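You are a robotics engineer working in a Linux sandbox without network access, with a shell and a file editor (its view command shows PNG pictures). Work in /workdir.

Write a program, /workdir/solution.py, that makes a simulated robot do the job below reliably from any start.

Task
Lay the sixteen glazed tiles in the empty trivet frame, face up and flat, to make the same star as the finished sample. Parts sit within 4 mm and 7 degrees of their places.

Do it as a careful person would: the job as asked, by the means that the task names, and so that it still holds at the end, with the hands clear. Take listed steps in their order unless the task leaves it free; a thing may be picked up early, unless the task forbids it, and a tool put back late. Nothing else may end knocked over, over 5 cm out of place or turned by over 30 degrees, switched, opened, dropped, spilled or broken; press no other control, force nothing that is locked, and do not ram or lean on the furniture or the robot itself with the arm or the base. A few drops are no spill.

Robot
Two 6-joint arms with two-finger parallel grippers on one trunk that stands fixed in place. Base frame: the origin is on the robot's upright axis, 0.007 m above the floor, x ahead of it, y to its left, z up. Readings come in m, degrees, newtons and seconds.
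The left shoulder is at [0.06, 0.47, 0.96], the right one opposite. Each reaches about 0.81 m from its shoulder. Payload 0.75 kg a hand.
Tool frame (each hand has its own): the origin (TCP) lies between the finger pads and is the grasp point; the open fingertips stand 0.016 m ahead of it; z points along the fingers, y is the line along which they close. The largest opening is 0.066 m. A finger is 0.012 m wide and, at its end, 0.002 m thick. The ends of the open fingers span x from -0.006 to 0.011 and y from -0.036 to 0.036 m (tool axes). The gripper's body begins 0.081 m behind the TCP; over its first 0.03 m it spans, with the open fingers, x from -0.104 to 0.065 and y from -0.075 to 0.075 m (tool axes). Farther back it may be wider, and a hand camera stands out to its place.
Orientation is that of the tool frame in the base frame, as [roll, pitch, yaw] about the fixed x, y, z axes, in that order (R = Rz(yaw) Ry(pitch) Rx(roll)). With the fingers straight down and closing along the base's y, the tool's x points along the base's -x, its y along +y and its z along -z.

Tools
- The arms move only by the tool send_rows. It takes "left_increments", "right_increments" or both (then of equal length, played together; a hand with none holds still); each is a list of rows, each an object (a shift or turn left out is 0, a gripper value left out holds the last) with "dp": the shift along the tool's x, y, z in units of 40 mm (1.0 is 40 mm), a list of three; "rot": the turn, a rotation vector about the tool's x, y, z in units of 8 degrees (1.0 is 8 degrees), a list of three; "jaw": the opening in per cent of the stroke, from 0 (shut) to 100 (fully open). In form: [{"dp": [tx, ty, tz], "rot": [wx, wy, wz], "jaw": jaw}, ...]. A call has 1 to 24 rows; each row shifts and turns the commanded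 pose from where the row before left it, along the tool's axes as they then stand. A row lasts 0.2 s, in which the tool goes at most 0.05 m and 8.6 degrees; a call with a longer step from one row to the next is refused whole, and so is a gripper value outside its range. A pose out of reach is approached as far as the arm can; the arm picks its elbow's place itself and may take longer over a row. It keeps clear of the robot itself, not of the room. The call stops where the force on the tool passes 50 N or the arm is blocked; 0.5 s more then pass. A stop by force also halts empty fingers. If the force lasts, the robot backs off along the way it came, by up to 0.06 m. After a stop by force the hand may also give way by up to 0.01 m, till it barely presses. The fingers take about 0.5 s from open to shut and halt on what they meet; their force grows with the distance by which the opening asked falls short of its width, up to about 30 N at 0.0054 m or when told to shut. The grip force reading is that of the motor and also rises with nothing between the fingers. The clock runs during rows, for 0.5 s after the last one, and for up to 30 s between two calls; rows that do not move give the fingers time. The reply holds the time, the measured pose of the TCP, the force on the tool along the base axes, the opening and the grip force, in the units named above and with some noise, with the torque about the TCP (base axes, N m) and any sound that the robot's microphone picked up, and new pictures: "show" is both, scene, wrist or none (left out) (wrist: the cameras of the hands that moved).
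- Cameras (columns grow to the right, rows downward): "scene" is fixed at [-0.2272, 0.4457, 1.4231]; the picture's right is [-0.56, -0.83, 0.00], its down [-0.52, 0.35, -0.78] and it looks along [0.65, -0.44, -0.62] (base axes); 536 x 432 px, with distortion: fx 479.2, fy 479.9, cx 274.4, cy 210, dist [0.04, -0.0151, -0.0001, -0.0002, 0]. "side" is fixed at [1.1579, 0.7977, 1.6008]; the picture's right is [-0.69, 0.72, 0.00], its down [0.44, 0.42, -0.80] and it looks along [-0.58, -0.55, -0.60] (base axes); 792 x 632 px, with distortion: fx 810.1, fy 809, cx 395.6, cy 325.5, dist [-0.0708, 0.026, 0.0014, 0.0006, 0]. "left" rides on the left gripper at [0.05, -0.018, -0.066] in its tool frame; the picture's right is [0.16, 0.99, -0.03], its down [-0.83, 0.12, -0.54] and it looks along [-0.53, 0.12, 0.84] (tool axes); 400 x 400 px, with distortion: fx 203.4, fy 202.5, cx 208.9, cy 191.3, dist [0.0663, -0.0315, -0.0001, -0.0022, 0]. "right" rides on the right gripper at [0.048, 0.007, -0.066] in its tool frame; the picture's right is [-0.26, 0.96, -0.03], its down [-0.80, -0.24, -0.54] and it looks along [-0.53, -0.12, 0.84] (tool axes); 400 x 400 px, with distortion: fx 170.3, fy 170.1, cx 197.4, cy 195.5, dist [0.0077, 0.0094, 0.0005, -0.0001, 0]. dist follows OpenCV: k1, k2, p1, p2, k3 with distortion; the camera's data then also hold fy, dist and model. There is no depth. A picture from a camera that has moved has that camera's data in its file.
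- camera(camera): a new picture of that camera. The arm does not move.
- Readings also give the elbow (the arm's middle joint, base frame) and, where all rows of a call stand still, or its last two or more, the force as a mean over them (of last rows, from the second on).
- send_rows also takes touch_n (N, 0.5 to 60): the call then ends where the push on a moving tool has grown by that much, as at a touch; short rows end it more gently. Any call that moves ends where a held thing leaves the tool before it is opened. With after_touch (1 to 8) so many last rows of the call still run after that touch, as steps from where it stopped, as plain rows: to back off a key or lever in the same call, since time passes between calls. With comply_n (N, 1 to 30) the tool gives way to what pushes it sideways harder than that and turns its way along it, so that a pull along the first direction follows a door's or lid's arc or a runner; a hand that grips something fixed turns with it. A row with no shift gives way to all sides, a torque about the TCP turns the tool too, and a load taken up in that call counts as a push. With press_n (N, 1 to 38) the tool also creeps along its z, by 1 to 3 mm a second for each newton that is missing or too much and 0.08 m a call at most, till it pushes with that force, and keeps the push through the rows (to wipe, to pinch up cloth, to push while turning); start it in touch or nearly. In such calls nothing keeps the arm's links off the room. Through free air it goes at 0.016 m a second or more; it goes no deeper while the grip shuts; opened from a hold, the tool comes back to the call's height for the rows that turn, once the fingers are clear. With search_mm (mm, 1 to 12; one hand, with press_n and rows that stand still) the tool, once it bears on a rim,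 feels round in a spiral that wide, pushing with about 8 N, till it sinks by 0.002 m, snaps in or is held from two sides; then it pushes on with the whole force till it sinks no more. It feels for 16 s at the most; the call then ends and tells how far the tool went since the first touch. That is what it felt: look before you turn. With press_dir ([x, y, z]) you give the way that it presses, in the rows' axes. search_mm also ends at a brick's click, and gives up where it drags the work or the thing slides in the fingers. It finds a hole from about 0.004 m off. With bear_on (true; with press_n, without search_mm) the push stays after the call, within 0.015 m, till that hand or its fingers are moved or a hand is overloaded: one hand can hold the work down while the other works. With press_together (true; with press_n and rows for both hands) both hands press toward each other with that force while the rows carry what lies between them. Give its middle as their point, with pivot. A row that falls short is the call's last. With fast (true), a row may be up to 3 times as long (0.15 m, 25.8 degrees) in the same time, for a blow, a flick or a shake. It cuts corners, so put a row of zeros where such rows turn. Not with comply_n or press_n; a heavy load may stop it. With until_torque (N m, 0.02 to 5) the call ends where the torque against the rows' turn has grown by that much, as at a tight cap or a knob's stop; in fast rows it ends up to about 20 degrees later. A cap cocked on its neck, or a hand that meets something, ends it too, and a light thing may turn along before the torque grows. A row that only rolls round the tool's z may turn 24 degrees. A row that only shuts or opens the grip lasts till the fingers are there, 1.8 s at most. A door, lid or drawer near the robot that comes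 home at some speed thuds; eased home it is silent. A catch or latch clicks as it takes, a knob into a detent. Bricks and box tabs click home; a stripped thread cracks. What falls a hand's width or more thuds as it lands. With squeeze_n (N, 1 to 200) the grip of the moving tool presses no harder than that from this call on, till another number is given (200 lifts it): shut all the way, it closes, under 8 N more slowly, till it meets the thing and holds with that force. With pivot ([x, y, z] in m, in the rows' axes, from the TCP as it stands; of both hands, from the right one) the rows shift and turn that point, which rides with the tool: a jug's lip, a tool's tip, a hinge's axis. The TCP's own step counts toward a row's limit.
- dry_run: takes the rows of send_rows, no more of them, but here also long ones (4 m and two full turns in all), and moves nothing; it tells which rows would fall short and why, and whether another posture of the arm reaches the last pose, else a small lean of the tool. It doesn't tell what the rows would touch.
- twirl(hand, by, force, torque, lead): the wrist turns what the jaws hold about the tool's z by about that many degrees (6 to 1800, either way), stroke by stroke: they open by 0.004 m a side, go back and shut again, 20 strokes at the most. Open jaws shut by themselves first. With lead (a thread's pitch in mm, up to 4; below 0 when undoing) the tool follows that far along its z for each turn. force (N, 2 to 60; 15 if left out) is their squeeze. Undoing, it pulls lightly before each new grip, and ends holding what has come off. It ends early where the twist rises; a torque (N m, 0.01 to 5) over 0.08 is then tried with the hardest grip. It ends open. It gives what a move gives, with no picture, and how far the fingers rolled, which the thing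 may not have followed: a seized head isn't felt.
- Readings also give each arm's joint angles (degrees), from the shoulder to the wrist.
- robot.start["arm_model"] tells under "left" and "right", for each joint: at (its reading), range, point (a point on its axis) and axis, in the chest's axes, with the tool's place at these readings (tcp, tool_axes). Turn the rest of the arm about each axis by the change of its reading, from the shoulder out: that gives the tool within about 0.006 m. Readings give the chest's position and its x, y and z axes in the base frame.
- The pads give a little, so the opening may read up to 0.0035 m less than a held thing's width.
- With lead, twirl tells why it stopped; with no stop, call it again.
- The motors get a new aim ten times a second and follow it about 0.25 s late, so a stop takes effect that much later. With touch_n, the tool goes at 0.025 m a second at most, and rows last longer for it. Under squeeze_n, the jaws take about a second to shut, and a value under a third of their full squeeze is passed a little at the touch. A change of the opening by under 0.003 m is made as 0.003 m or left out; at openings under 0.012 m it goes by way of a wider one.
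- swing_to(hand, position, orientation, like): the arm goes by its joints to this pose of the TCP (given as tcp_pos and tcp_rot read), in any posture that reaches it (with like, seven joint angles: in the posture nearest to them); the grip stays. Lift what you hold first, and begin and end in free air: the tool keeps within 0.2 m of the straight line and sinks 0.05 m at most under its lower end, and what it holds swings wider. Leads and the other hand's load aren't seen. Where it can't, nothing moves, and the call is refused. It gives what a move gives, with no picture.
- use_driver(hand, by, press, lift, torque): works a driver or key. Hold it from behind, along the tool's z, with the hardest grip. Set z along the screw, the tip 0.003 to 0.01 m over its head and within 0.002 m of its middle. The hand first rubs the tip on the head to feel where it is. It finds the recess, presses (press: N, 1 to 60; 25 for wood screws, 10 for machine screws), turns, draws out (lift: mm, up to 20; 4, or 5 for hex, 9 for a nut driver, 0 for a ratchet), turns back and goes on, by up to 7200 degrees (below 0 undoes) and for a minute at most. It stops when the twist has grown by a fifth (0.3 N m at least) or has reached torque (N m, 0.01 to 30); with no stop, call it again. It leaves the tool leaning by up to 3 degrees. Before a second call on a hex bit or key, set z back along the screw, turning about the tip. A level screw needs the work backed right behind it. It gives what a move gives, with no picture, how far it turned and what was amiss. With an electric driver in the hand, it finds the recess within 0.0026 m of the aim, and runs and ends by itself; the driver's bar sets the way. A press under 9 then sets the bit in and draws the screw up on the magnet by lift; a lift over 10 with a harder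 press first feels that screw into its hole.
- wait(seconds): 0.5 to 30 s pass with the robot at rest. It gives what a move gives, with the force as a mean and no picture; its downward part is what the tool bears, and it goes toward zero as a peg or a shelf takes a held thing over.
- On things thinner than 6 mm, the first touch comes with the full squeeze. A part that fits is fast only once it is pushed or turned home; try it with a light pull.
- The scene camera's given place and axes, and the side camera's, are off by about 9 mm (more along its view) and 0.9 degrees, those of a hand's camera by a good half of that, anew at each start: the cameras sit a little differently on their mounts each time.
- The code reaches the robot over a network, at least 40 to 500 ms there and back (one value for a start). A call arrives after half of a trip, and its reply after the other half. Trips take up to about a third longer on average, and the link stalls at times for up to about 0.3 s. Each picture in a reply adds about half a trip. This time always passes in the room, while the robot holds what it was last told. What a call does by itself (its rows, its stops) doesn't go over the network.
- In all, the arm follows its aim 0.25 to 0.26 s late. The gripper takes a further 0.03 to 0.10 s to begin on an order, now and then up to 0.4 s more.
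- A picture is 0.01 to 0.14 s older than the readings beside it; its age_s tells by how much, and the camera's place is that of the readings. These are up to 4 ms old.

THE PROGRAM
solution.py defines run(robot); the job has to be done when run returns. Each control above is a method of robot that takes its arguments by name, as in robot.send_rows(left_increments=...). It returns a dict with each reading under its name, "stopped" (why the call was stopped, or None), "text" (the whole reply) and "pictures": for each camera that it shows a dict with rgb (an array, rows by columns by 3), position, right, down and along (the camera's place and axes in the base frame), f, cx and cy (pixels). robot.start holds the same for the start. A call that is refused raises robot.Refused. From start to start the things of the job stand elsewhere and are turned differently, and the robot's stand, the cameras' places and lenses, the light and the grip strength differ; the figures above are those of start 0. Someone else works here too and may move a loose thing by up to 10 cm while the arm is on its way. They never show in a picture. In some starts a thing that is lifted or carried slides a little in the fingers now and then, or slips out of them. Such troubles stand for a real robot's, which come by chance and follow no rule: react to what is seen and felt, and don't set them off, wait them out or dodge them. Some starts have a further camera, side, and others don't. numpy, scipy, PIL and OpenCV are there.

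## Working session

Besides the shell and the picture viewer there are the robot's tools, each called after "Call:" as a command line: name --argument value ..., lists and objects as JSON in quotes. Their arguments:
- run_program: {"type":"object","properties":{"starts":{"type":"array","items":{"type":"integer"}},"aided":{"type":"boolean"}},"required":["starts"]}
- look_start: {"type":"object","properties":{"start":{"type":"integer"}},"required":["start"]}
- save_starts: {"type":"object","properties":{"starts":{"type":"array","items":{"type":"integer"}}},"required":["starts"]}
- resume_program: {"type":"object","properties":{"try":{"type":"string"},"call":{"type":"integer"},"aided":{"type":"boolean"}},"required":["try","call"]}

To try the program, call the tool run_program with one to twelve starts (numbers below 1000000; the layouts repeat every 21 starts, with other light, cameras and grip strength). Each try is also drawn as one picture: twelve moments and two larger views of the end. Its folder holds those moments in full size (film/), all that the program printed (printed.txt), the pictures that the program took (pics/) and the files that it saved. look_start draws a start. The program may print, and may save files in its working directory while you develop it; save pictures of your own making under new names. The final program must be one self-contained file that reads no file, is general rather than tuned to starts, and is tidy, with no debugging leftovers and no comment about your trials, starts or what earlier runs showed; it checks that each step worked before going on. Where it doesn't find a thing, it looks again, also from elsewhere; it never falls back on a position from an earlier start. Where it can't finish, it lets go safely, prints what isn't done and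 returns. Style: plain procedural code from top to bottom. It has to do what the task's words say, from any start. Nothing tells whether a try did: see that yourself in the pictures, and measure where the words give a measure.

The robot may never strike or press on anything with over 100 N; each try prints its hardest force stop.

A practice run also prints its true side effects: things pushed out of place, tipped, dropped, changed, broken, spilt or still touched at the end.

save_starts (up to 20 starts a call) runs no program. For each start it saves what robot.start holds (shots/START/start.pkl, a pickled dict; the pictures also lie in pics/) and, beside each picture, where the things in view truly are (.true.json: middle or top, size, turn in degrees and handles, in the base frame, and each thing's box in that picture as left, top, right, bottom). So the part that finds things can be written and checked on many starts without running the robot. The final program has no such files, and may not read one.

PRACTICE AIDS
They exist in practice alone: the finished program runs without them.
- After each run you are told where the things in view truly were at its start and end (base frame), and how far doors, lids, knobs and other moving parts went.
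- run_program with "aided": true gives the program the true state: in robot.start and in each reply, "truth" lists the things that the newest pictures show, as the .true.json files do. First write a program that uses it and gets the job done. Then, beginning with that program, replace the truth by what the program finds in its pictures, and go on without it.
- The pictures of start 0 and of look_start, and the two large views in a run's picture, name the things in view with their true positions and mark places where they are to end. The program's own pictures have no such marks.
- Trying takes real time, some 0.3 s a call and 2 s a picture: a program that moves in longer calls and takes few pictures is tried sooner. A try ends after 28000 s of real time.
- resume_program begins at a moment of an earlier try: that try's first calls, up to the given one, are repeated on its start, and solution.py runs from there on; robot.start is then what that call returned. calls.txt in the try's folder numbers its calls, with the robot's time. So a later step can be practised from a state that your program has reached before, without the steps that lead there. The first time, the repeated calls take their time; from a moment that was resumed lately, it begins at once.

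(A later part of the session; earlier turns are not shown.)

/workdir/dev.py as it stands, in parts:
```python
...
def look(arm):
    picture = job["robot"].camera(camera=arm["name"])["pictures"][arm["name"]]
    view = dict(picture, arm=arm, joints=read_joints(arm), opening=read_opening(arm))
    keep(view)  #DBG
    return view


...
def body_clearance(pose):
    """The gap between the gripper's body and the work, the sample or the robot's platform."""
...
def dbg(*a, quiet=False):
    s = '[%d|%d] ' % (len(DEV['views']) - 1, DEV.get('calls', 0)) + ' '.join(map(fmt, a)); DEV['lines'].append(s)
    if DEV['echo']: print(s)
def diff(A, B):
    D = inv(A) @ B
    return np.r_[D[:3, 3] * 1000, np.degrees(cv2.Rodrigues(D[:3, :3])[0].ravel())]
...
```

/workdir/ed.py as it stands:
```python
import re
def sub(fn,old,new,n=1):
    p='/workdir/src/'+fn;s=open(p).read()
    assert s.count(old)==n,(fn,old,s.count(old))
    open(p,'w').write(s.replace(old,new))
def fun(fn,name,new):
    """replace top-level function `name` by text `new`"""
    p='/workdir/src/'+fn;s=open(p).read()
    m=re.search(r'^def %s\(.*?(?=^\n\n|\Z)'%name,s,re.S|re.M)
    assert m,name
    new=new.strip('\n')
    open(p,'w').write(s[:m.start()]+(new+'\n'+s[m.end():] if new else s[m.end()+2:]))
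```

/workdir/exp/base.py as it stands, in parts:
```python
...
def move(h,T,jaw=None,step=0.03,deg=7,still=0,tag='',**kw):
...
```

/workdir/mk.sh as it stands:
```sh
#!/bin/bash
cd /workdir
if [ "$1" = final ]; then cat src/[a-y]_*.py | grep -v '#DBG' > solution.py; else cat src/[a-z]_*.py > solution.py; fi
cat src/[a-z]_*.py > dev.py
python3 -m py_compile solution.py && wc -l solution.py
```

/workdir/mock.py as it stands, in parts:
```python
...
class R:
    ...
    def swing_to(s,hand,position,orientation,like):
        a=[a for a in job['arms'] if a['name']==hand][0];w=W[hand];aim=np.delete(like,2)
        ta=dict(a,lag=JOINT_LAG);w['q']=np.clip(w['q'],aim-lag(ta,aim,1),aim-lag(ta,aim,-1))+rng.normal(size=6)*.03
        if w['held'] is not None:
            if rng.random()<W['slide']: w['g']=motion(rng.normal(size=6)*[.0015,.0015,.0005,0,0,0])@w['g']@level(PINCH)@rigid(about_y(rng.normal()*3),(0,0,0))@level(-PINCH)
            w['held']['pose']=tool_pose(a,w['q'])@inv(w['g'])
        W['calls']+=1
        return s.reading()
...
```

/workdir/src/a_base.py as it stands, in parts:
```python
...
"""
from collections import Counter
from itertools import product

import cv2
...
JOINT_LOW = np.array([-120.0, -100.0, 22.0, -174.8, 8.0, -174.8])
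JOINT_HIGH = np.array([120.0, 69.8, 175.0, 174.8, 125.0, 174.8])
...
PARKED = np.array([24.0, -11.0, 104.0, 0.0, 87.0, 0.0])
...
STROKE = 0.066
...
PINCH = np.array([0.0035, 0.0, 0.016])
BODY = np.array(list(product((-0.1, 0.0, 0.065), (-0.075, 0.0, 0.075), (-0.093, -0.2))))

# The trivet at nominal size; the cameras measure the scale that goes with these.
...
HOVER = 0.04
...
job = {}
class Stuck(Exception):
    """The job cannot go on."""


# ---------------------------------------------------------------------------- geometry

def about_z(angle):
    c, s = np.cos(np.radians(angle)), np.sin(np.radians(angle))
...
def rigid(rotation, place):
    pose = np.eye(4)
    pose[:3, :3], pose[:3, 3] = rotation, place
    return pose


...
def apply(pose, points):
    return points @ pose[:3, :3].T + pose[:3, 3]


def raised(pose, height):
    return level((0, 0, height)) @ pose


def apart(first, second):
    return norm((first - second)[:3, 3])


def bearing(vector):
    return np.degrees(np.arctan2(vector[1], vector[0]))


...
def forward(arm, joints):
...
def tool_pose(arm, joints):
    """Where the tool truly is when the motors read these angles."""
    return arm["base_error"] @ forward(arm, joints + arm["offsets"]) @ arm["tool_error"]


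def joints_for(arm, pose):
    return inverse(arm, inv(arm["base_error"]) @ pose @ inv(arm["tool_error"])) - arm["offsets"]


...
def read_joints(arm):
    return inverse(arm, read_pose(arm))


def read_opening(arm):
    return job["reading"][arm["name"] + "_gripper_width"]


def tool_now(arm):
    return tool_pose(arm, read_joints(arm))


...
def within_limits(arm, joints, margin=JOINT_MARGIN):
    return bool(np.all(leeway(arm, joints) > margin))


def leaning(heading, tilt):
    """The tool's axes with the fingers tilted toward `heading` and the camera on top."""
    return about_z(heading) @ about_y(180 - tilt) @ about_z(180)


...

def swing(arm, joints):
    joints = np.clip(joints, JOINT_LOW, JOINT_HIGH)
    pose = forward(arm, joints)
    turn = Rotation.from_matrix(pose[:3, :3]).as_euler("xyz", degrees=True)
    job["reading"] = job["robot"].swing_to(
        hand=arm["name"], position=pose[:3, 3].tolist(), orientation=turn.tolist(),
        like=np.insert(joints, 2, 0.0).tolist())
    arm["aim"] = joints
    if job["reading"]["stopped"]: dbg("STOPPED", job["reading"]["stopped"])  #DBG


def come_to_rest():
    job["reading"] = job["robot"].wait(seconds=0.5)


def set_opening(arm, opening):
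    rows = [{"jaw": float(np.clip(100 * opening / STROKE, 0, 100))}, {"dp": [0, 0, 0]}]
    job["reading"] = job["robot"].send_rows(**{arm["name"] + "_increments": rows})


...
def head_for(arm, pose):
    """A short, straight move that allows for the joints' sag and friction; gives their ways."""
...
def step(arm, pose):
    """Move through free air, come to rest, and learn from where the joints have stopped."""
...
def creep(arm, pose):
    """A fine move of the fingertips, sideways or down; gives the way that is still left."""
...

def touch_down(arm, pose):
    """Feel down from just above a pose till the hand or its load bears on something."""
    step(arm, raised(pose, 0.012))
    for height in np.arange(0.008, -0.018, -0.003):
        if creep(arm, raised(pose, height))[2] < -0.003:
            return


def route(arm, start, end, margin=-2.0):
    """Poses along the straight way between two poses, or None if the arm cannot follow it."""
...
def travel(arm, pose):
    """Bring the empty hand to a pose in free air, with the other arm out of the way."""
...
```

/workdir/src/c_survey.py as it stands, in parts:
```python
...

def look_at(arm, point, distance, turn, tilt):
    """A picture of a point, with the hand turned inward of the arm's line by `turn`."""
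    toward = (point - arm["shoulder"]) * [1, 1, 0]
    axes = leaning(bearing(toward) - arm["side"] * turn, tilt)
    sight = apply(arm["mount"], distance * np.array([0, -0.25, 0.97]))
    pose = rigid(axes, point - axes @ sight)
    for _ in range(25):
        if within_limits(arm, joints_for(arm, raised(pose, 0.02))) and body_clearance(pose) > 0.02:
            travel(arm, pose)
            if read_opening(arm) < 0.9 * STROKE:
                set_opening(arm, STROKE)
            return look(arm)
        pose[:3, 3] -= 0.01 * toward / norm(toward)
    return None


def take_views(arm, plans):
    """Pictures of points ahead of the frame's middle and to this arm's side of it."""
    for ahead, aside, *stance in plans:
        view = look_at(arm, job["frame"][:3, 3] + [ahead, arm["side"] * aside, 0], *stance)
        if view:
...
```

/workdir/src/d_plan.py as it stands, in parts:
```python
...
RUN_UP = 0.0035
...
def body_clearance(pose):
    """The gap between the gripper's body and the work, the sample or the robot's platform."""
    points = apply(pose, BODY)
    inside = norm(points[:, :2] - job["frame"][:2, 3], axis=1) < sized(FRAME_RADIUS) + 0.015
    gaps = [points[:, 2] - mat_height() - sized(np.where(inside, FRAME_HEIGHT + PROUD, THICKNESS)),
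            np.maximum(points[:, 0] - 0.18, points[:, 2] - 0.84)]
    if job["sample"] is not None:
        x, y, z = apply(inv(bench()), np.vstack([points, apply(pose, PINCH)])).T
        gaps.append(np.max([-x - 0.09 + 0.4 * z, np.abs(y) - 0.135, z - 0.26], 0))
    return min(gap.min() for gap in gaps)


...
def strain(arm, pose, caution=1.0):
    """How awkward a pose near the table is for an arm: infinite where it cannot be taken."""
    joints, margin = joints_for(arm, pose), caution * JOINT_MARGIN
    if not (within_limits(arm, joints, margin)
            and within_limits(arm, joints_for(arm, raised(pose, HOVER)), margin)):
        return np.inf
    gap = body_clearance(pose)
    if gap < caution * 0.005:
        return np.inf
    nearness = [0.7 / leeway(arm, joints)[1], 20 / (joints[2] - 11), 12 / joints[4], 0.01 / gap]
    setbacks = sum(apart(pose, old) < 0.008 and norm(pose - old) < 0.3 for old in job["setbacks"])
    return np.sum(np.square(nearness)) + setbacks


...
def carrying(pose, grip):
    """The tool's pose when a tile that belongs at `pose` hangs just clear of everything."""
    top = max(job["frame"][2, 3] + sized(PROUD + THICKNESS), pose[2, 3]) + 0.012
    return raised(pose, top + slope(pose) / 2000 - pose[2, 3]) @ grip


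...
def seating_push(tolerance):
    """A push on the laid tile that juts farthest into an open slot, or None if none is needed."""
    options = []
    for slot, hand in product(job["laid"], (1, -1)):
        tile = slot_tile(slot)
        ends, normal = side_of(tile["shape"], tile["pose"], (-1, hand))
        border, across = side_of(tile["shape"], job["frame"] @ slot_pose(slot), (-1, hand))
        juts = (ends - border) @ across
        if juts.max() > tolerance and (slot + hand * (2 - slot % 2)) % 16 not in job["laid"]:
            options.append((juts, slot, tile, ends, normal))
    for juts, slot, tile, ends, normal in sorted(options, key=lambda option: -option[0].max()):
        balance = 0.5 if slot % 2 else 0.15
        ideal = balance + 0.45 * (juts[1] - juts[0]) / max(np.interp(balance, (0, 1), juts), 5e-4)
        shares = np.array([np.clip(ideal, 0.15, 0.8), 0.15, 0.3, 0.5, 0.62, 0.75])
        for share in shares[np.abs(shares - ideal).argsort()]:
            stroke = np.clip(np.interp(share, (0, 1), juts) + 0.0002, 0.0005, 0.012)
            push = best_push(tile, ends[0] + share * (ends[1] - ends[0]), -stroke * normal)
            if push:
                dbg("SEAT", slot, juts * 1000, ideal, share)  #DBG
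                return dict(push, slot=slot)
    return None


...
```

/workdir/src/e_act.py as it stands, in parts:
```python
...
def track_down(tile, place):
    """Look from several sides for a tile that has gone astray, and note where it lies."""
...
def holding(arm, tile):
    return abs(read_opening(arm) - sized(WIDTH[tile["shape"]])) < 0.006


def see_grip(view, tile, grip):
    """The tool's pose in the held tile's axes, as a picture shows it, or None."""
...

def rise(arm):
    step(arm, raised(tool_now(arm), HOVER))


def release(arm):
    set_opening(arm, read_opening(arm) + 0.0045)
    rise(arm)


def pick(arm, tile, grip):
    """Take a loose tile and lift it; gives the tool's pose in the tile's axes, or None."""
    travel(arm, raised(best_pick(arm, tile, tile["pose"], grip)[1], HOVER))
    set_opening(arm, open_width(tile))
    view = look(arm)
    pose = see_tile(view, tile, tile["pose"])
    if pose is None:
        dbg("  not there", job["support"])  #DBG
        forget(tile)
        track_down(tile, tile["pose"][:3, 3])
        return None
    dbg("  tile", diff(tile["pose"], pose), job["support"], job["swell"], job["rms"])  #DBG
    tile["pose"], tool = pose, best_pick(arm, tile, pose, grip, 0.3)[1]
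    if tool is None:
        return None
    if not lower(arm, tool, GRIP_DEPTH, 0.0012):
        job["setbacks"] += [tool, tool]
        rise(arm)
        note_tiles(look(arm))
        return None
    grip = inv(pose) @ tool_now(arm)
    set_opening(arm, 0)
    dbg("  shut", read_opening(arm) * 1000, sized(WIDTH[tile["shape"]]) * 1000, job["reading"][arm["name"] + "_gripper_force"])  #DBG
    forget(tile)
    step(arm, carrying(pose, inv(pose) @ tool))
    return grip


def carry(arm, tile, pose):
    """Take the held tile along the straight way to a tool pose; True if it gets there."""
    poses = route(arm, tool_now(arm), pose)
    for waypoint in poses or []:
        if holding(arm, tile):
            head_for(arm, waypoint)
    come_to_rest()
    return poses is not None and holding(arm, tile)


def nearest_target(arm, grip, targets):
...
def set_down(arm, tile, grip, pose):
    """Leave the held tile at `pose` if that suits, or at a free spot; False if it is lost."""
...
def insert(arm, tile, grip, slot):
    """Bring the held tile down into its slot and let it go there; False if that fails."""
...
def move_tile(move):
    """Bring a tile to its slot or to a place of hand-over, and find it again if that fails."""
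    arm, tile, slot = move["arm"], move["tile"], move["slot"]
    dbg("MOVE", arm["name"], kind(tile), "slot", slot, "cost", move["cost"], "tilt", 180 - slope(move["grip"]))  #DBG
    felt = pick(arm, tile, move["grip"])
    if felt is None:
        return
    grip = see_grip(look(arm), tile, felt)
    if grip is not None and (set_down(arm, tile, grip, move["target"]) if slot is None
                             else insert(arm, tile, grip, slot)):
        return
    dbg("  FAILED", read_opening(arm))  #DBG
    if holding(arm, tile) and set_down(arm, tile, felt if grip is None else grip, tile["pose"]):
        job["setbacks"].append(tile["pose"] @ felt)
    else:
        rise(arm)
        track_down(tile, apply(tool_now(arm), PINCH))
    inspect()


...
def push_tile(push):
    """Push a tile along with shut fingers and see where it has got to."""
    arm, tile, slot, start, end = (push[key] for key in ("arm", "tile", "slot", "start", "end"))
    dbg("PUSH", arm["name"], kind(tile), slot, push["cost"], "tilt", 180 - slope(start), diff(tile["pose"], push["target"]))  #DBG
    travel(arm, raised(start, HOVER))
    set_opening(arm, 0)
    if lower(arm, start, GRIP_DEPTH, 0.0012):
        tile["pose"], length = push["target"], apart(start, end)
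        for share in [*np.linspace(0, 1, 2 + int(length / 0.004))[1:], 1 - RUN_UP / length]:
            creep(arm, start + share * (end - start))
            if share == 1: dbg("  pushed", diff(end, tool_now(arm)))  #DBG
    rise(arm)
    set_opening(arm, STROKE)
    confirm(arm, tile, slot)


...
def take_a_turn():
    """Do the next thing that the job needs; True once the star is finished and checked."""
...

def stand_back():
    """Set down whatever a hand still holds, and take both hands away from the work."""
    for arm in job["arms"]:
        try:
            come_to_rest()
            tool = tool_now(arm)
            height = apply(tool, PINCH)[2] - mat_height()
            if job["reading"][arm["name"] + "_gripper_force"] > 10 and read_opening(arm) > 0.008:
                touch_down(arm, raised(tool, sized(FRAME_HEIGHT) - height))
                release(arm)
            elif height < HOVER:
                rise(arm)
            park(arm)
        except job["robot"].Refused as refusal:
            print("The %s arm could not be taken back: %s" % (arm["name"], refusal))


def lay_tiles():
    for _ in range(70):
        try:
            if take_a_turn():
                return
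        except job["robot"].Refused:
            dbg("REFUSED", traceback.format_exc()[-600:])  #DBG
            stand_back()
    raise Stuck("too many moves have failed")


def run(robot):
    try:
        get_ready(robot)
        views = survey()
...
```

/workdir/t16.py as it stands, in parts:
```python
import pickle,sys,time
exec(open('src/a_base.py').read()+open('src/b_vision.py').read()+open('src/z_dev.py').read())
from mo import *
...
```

```bash
cd /workdir && cat > e.py <<'EOF'
from ed import *
sub('a_base.py','''BODY = np.array(list(product((-0.1, 0.0, 0.065), (-0.075, 0.0, 0.075), (-0.093, -0.2))))
''','''BODY = np.array([(x, side * y, z) for x, y in ((-0.1, 0.015), (-0.05, 0.075), (0.065, 0.075))
                 for side in (-1, 0, 1) for z in (-0.093, -0.2)])
PLATFORM_FRONT = 0.215
PLATFORM_TOP = 0.84
''')
sub('a_base.py','''    """The job cannot go on."""
''','''    """The job cannot go on."""


class Hindered(Stuck):
    """A move was refused or cut short."""
''')
fun('a_base.py','swing','''
def swing(arm, joints):
    joints = np.clip(joints, JOINT_LOW, JOINT_HIGH)
    pose = forward(arm, joints)
    turn = Rotation.from_matrix(pose[:3, :3]).as_euler("xyz", degrees=True)
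    try:
        job["reading"] = job["robot"].swing_to(
            hand=arm["name"], position=pose[:3, 3].tolist(), orientation=turn.tolist(),
            like=np.insert(joints, 2, 0.0).tolist())
        trouble = job["reading"]["stopped"]
        arm["aim"] = read_joints(arm) if trouble else joints
    except job["robot"].Refused as refusal:
        trouble = str(refusal)
    if trouble:
        dbg("HINDERED", trouble, pose[:3, 3], joints)  #DBG
        job["setbacks"] += 3 * [tool_pose(arm, joints)]
        raise Hindered(trouble)
''')
fun('a_base.py','lower','''
def sink(arm, pose):
    """Creep down to a pose, with a second try if need be; False if something bears the hand."""
    return any(creep(arm, pose)[2] > -0.003 for _ in range(2))


def lower(arm, pose, clear, tolerance):
    """Line up `clear` above a pose and come straight down; False if something is in the way."""
    step(arm, raised(pose, clear + 0.008))
    for height in (0.0035, 0.002, 0.0015):
        if norm(creep(arm, raised(pose, clear + height))[:2]) < 2 * tolerance:
            break
    if not all(sink(arm, raised(pose, height)) for height in np.arange(0, clear, 0.0045)[:0:-1]):
        return False
    for attempt in range(3):
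        left = creep(arm, pose)
        arrived = left[2] > 0.0004 or (left[2] > -0.001 and norm(left[:2]) < tolerance)
        if arrived or (attempt and left[2] < -0.003):
            break
    dbg("  lowered", -left * 1000, attempt)  #DBG
    return left[2] > -0.0025
''')
fun('a_base.py','touch_down','''
def touch_down(arm, pose):
    """Feel down from just above a pose till the hand or its load bears on something."""
    step(arm, raised(pose, 0.012))
    for height in np.arange(0.008, -0.018, -0.003):
        if not sink(arm, raised(pose, height)):
            return
''')
sub('d_plan.py','''            np.maximum(points[:, 0] - 0.18, points[:, 2] - 0.84)]
''','''            np.maximum(points[:, 0] - PLATFORM_FRONT, points[:, 2] - PLATFORM_TOP),
            np.maximum(pose[0, 3] - PLATFORM_FRONT, pose[2, 3] - PLATFORM_TOP) - 0.035]
''')
sub('d_plan.py','''    setbacks = sum(apart(pose, old) < 0.008 and norm(pose - old) < 0.3 for old in job["setbacks"])
''','''    setbacks = sum(norm((pose - old)[:2, 3]) < 0.01 and norm(pose - old) < 0.25
                   for old in job["setbacks"])
''')
sub('d_plan.py','juts) + 0.0002, 0.0005, 0.012)','juts) + 0.0005, 0.0005, 0.012)')
sub('e_act.py','''        for share in [*np.linspace(0, 1, 2 + int(length / 0.004))[1:], 1 - RUN_UP / length]:
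            creep(arm, start + share * (end - start))
            if share == 1: dbg("  pushed", diff(end, tool_now(arm)))  #DBG
''','''        for waypoint in np.linspace(start, end, 2 + int(length / 0.004))[1:-1]:
            creep(arm, waypoint)
        for _ in range(3):
            if creep(arm, end) @ (end - start)[:3, 3] < 0.0005 * length:
                break
        dbg("  pushed", diff(end, tool_now(arm)), _)  #DBG
        creep(arm, end + (start - end) * RUN_UP / length)
''')
sub('e_act.py','''    """Take a loose tile and lift it; gives the tool's pose in the tile's axes, or None."""''','''    """Take hold of a loose tile; gives the tool's pose in the tile's axes, or None."""''')
sub('e_act.py','''    step(arm, carrying(pose, inv(pose) @ tool))
    return grip''','''    return grip''')
sub('e_act.py','''    felt = pick(arm, tile, move["grip"])
    if felt is None:
        return
    grip = see_grip(look(arm), tile, felt)
    if grip is not None and (set_down(arm, tile, grip, move["target"]) if slot is None
                             else insert(arm, tile, grip, slot)):
        return
''','''    felt = grip = pick(arm, tile, move["grip"])
    if felt is None:
        return
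    with suppress(Hindered):
        step(arm, carrying(tile["pose"], felt))
        grip = see_grip(look(arm), tile, felt)
        if grip is not None and (set_down(arm, tile, grip, move["target"]) if slot is None
                                 else insert(arm, tile, grip, slot)):
            return
    come_to_rest()
''')
sub('a_base.py','from collections import Counter\n','from collections import Counter\nfrom contextlib import suppress\n')
EOF
python3 e.py; sed -n '/^def move_tile/,/^def drag_tile/p' src/e_act.py
```

```text
def move_tile(move):
    """Bring a tile to its slot or to a place of hand-over, and find it again if that fails."""
    arm, tile, slot = move["arm"], move["tile"], move["slot"]
    dbg("MOVE", arm["name"], kind(tile), "slot", slot, "cost", move["cost"], "tilt", 180 - slope(move["grip"]))  #DBG
    felt = grip = pick(arm, tile, move["grip"])
    if felt is None:
        return
    with suppress(Hindered):
        step(arm, carrying(tile["pose"], felt))
        grip = see_grip(look(arm), tile, felt)
        if grip is not None and (set_down(arm, tile, grip, move["target"]) if slot is None
                                 else insert(arm, tile, grip, slot)):
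            return
    come_to_rest()
    dbg("  FAILED", read_opening(arm))  #DBG
    if holding(arm, tile) and set_down(arm, tile, felt if grip is None else grip, tile["pose"]):
        job["setbacks"].append(tile["pose"] @ felt)
    else:
        rise(arm)
        track_down(tile, apply(tool_now(arm), PINCH))
    inspect()


def drag_tile(drag):
```

```bash
cd /workdir && cat > e.py <<'EOF'
from ed import *
sub('e_act.py','''    come_to_rest()
    dbg("  FAILED", read_opening(arm))  #DBG
''','''    rise(arm)
    dbg("  FAILED", read_opening(arm))  #DBG
''')
sub('e_act.py','''        rise(arm)
        track_down(tile, apply(tool_now(arm), PINCH))
''','''        track_down(tile, apply(tool_now(arm), PINCH))
''')
fun('e_act.py','rise','''
def rise(arm):
    tool = tool_now(arm)
    step(arm, raised(tool, np.clip(job["frame"][2, 3] + 0.05 - apply(tool, PINCH)[2], 0, HOVER)))
''')
fun('e_act.py','carry','''
def carry(arm, tile, pose):
    """Take the held tile along the straight way to a tool pose; True if it gets there."""
    poses = route(arm, tool_now(arm), pose)
    for waypoint in poses or []:
        if holding(arm, tile):
            head_for(arm, waypoint)
    come_to_rest()
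    return poses is not None and holding(arm, tile)
''')
fun('e_act.py','stand_back','''
def loaded(arm):
    return job["reading"][arm["name"] + "_gripper_force"] > 10 and read_opening(arm) > 0.008


def stand_back():
    """Set down whatever a hand still holds, and take both hands away from the work."""
    come_to_rest()
    for arm in job["arms"]:
        try:
            if loaded(arm):
                tool = tool_now(arm)
                touch_down(arm, raised(tool, job["frame"][2, 3] - apply(tool, PINCH)[2]))
                release(arm)
            elif not parked(arm):
                rise(arm)
            park(arm)
        except Hindered as trouble:
            print("The %s arm could not be taken back: %s" % (arm["name"], trouble))
''')
fun('e_act.py','lay_tiles','''
def lay_tiles():
    hindrances = 0
    for _ in range(70):
        try:
            if take_a_turn():
                return
        except Hindered:
            stand_back()
            hindrances += 1
            if hindrances > 6 or any(map(loaded, job["arms"])):
                raise
    raise Stuck("too many moves have failed")
''')
fun('a_base.py','park','''
def parked(arm):
    return np.array_equal(arm["aim"], PARKED)


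def park(arm):
    if not parked(arm):
        swing(arm, PARKED)
''')
fun('c_survey.py','look_at','''
def look_at(arm, point, distance, turn, tilt):
    """A picture of a point, with the hand turned inward of the arm's line by `turn`, or None."""
    toward = (point - arm["shoulder"]) * [1, 1, 0]
    axes = leaning(bearing(toward) - arm["side"] * turn, tilt)
    sight = apply(arm["mount"], distance * np.array([0, -0.25, 0.97]))
    pose = rigid(axes, point - axes @ sight)
    for _ in range(25):
        if within_limits(arm, joints_for(arm, raised(pose, 0.02))) and body_clearance(pose) > 0.02:
            try:
                travel(arm, pose)
            except Hindered:
                park(arm)
                return None
            if read_opening(arm) < 0.9 * STROKE:
                set_opening(arm, STROKE)
            return look(arm)
        pose[:3, 3] -= 0.01 * toward / norm(toward)
    return None
''')
EOF
python3 e.py; ./mk.sh; cat mock.py
```

```text
1718 solution.py
"""logic test: perfect arm, vision replaced by truth+noise"""
from t17 import *
import dev
W={}
rng=None
def noise(t,r): return motion(rng.normal(size=6)*np.r_[t,r])
class R:
    class Refused(Exception): pass
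    def reading(s):
        o={'stopped':None}
        for a in job['arms']:
            p=forward(a,W[a['name']]['q']);n=a['name']
            o[n+'_tcp_pos']=p[:3,3];o[n+'_tcp_rot']=Rotation.from_matrix(p[:3,:3]).as_euler('xyz',degrees=True);o[n+'_gripper_width']=W[n]['w'];o[n+'_gripper_force']=30*(W[n]['held'] is not None)
        return o
    def swing_to(s,hand,position,orientation,like):
        a=[a for a in job['arms'] if a['name']==hand][0];w=W[hand];aim=np.delete(like,2)
        ta=dict(a,lag=JOINT_LAG);w['q']=np.clip(w['q'],aim-lag(ta,aim,1),aim-lag(ta,aim,-1))+rng.normal(size=6)*.03
        if w['held'] is not None:
            if rng.random()<W['slide']: w['g']=motion(rng.normal(size=6)*[.0015,.0015,.0005,0,0,0])@w['g']@level(PINCH)@rigid(about_y(rng.normal()*3),(0,0,0))@level(-PINCH)
            w['held']['pose']=tool_pose(a,w['q'])@inv(w['g'])
        W['calls']+=1
        return s.reading()
    def wait(s,seconds): return s.reading()
    def send_rows(s,**k):
        (n,rows),=k.items();n=n.split('_')[0];a=[a for a in job['arms'] if a['name']==n][0];w=W[n];o=rows[0]['jaw']*STROKE/100
        T=tool_pose(a,w['q']);tip=apply(T,PINCH)
        if o==0:
            for t in W['tiles']:
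                if norm(t['pose'][:3,3]-tip)<.012:
                    w['held']=t;w['g']=noise([.0004,.0004,.0003],[1,1,.4])@inv(t['pose'])@T;o=sized(WIDTH[t['shape']])-.0012
                    h=bearing(w['g'][:,2]);A=HALF_ANGLE[t['shape']];d=min(((x-h+180)%360-180 for x in (A,-A,180+A,180-A)),key=abs);w['g']=level((0,0,0),d)@w['g']
        elif w['held'] is not None:
            t=w['held'];w['held']=None;t['pose']=level([*t['pose'][:2,3],job['frame'][2,3]+sized(PROUD) if over_frame(t['pose']) else mat_height()+sized(THICKNESS)],bearing(t['pose'][:,0]))
        w['w']=o
        return s.reading()
def true(tile,pose,r=.008):
    c=[t for t in W['tiles'] if kind(t)==kind(tile) and apart(t['pose'],pose)<r];return c[0] if c else None
def m_see_tile(view,tile,pose):
    t=true(tile,pose)
    if t and not over_frame(pose) and rng.random()<W['moved']:
        for _ in range(50):
            P=level(about_z(rng.random()*360)[:,0]*rng.uniform(.03,.1))@t['pose']@level((0,0,0),rng.uniform(-40,40))
            keepl=job['loose'];job['loose']=[x for x in W['tiles'] if x is not t];ok=free_gap(apply(P,girth(t['shape'])))>.003 and not over_frame(P);job['loose']=keepl
            x,y,_=apply(inv(bench()),P[:3,3])
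            if ok and (x<-.13 or abs(y)>.17): t['pose']=P;dbg('SOMEONE',P[:2,3]);return None
    return None if t is None else turned_like(t['shape'],t['pose'],pose)@noise([.0003,.0003,.0001],[.05,.05,.3])
def m_stray(views,tile):
    c=[t for t in W['tiles'] if kind(t)==kind(tile) and all(apart(t['pose'],k['pose'])>.008 for k in known_tiles())];return c[0]['pose'] if c else None
def m_act(f):
    def g(m):
        t=true(m['tile'],m['tile']['pose']);old=dev.rise;tg=m['target']
        def r(a):
            if t: t['pose']=tg
            old(a)
        dev.rise=r
        try: f(m)
        finally: dev.rise=old
    return g
dev.look=lambda arm:dict(arm=arm,joints=read_joints(arm))
dev.see_tile=m_see_tile;dev.find_stray=m_stray;dev.note_tiles=lambda v:None
dev.see_grip=lambda v,t,g:inv(turned_like(t['shape'],inv(W[v['arm']['name']]['g']),inv(g))@noise([.0002]*3,[.5,.5,.3])) if W[v['arm']['name']]['held'] else None
def m_loc(v,load=()):
    job['frame']=W['frame']@noise([.0003,.0003,0],[0,0,.05]);return job['frame']
dev.locate_frame=m_loc;dev.find_frame=lambda v:W['frame']
dev.push_tile=m_act(dev.push_tile);dev.drag_tile=m_act(dev.drag_tile)
old_nt=dev.nearest_target
def nt(arm,grip,targets):
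    o=old_nt(arm,grip,targets)
    if o is None: dbg('NOTARGET',read_joints(arm),[(round(c,1),joints_for(arm,carrying(p,grip))) for c,p in targets[:3]])
    return o
dev.nearest_target=nt
for i in eval('np.r_[%s]'%sys.argv[1]):
    job.update(support=0,swell=0,rms=0);setup(i);rng=np.random.default_rng(i);DEV['lines']=[]
    W.update(calls=0,frame=job['frame'],slide=.01*(i%2),moved=.06)
    for a in job['arms']:
        W[a['name']]=dict(q=PARKED.copy(),w=STROKE,held=None);a.update(aim=PARKED,lag=JOINT_LAG.copy(),mount=rigid(about_y(-32)@about_z(90),(.049,0,-.066)))
    for _ in range(999):
        P=level([*(job['frame'][:3,3]+bench()[:3,:3]@[rng.uniform(-.12,.1),rng.choice([-1,1])*rng.uniform(.16,.28),0])[:2],job['loose'][0]['pose'][2,3]],rng.random()*360)
        if free_gap(apply(P,girth('diamond')))>.012: break
    job['loose'].append(dict(shape='diamond',colour='white',pose=P))
    W['tiles']=copy.deepcopy(job['loose']);job['robot']=R();job['reading']=job['robot'].reading();t0=time.time()
    try: lay_tiles();res='ok'
    except Stuck as e: res='STUCK %s %s'%(e,[t['pose'][:2,3] for t in job['loose']])
    stand_back()
    T='\n'.join(DEV['lines']);open('v/mock%d.txt'%i,'w').write(T)
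    print(i,i%21,res,W['calls'],' '.join('%s=%d'%(k,T.count(k)) for k in ('MOVE','FAILED','BLOCKED','PUSH','DRAG','SOMEONE') if k in T),'%.0fs'%(time.time()-t0),flush=True)
```

```bash
cd /workdir && cat > e.py <<'EOF'
from ed import *
sub('e_act.py','> 10 and read_opening(arm) > 0.008','> 10 and 0.008 < read_opening(arm) < 0.06')
fun('c_survey.py','look_at','''
def viewpoint(arm, point, distance, turn, tilt):
    """A tool pose from which a point shows, turned inward of the arm's line by `turn`, or None."""
    toward = (point - arm["shoulder"]) * [1, 1, 0]
    axes = leaning(bearing(toward) - arm["side"] * turn, tilt)
    sight = apply(arm["mount"], distance * np.array([0, -0.25, 0.97]))
    for lift, retreat in product((0, 0.03, 0.06), np.arange(0, 0.25, 0.01)):
        pose = raised(rigid(axes, point - axes @ sight - retreat * toward / norm(toward)), lift)
        if within_limits(arm, joints_for(arm, raised(pose, 0.02))) and body_clearance(pose) > 0.02:
            return pose
    return None


def look_at(arm, point, *stance):
    """A picture of a point, taken with the fingers open; None if the arm cannot get there."""
    pose = viewpoint(arm, point, *stance)
    if pose is None:
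        return None
    try:
        travel(arm, pose)
    except Hindered:
        park(arm)
        return None
    if read_opening(arm) < 0.9 * STROKE:
        set_opening(arm, STROKE)
    return look(arm)
''')
EOF
python3 e.py; ./mk.sh; export OMP_NUM_THREADS=1; (python3 mock.py 0:21 > o1.txt 2>&1 &); timeout 560 python3 mock.py 21:42 > o2.txt 2>&1; cat o1.txt o2.txt
```

```text
1725 solution.py
0 0 ok 581 MOVE=20 PUSH=8 SOMEONE=3 17s
1 1 ok 454 MOVE=18 PUSH=4 SOMEONE=2 14s
2 2 ok 449 MOVE=16 PUSH=3 DRAG=1 14s
3 3 ok 419 MOVE=19 PUSH=1 SOMEONE=3 17s
4 4 ok 510 MOVE=17 PUSH=8 DRAG=1 SOMEONE=1 15s
5 5 ok 616 MOVE=20 PUSH=4 DRAG=3 SOMEONE=2 20s
6 6 ok 474 MOVE=19 PUSH=4 DRAG=1 SOMEONE=3 14s
7 7 ok 453 MOVE=17 PUSH=4 SOMEONE=1 13s
8 8 ok 651 MOVE=24 PUSH=4 DRAG=2 SOMEONE=4 25s
9 9 ok 413 MOVE=16 PUSH=3 DRAG=1 SOMEONE=1 13s
10 10 ok 482 MOVE=17 BLOCKED=1 PUSH=6 SOMEONE=1 13s
11 11 ok 542 MOVE=19 PUSH=6 DRAG=1 SOMEONE=2 16s
12 12 STUCK the remaining tiles cannot be found or reached [array([0.77, 0.24])] 505 MOVE=19 PUSH=4 DRAG=1 SOMEONE=3 45s
13 13 ok 529 MOVE=17 PUSH=6 DRAG=1 18s
14 14 ok 434 MOVE=16 PUSH=4 13s
15 15 ok 507 MOVE=17 PUSH=4 DRAG=1 17s
16 16 ok 432 MOVE=16 PUSH=5 12s
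17 17 ok 430 MOVE=16 PUSH=4 13s
18 18 ok 505 MOVE=18 PUSH=4 DRAG=1 SOMEONE=1 18s
19 19 ok 476 MOVE=16 PUSH=5 DRAG=2 SOMEONE=1 16s
20 20 ok 415 MOVE=17 PUSH=2 SOMEONE=1 14s
21 0 ok 568 MOVE=18 FAILED=1 PUSH=10 SOMEONE=1 16s
22 1 ok 451 MOVE=19 PUSH=3 SOMEONE=3 16s
23 2 ok 486 MOVE=18 PUSH=5 DRAG=1 SOMEONE=3 15s
24 3 ok 427 MOVE=18 PUSH=3 SOMEONE=2 15s
25 4 ok 463 MOVE=17 PUSH=4 DRAG=1 SOMEONE=2 13s
26 5 STUCK the remaining tiles cannot be found or reached [array([ 0.22, -0.  ])] 625 MOVE=20 PUSH=5 DRAG=3 SOMEONE=3 49s
27 6 ok 523 MOVE=21 PUSH=4 DRAG=1 SOMEONE=4 16s
28 7 ok 401 MOVE=16 PUSH=2 12s
29 8 ok 700 MOVE=22 PUSH=7 DRAG=2 SOMEONE=2 23s
30 9 ok 453 MOVE=17 FAILED=1 PUSH=2 DRAG=1 14s
31 10 ok 452 MOVE=17 PUSH=5 SOMEONE=1 13s
32 11 ok 487 MOVE=21 PUSH=1 DRAG=1 SOMEONE=4 17s
33 12 ok 524 MOVE=18 PUSH=4 DRAG=1 17s
34 13 ok 525 MOVE=18 PUSH=4 DRAG=1 SOMEONE=1 18s
35 14 ok 565 MOVE=17 PUSH=10 DRAG=1 SOMEONE=1 17s
36 15 ok 662 MOVE=20 PUSH=6 DRAG=2 SOMEONE=1 23s
37 16 ok 463 MOVE=16 PUSH=8 13s
38 17 ok 451 MOVE=16 PUSH=6 13s
39 18 ok 540 MOVE=19 PUSH=5 DRAG=1 SOMEONE=1 19s
40 19 ok 467 MOVE=18 PUSH=4 DRAG=1 SOMEONE=2 17s
41 20 ok 435 MOVE=18 PUSH=1 DRAG=1 SOMEONE=2 15s
```

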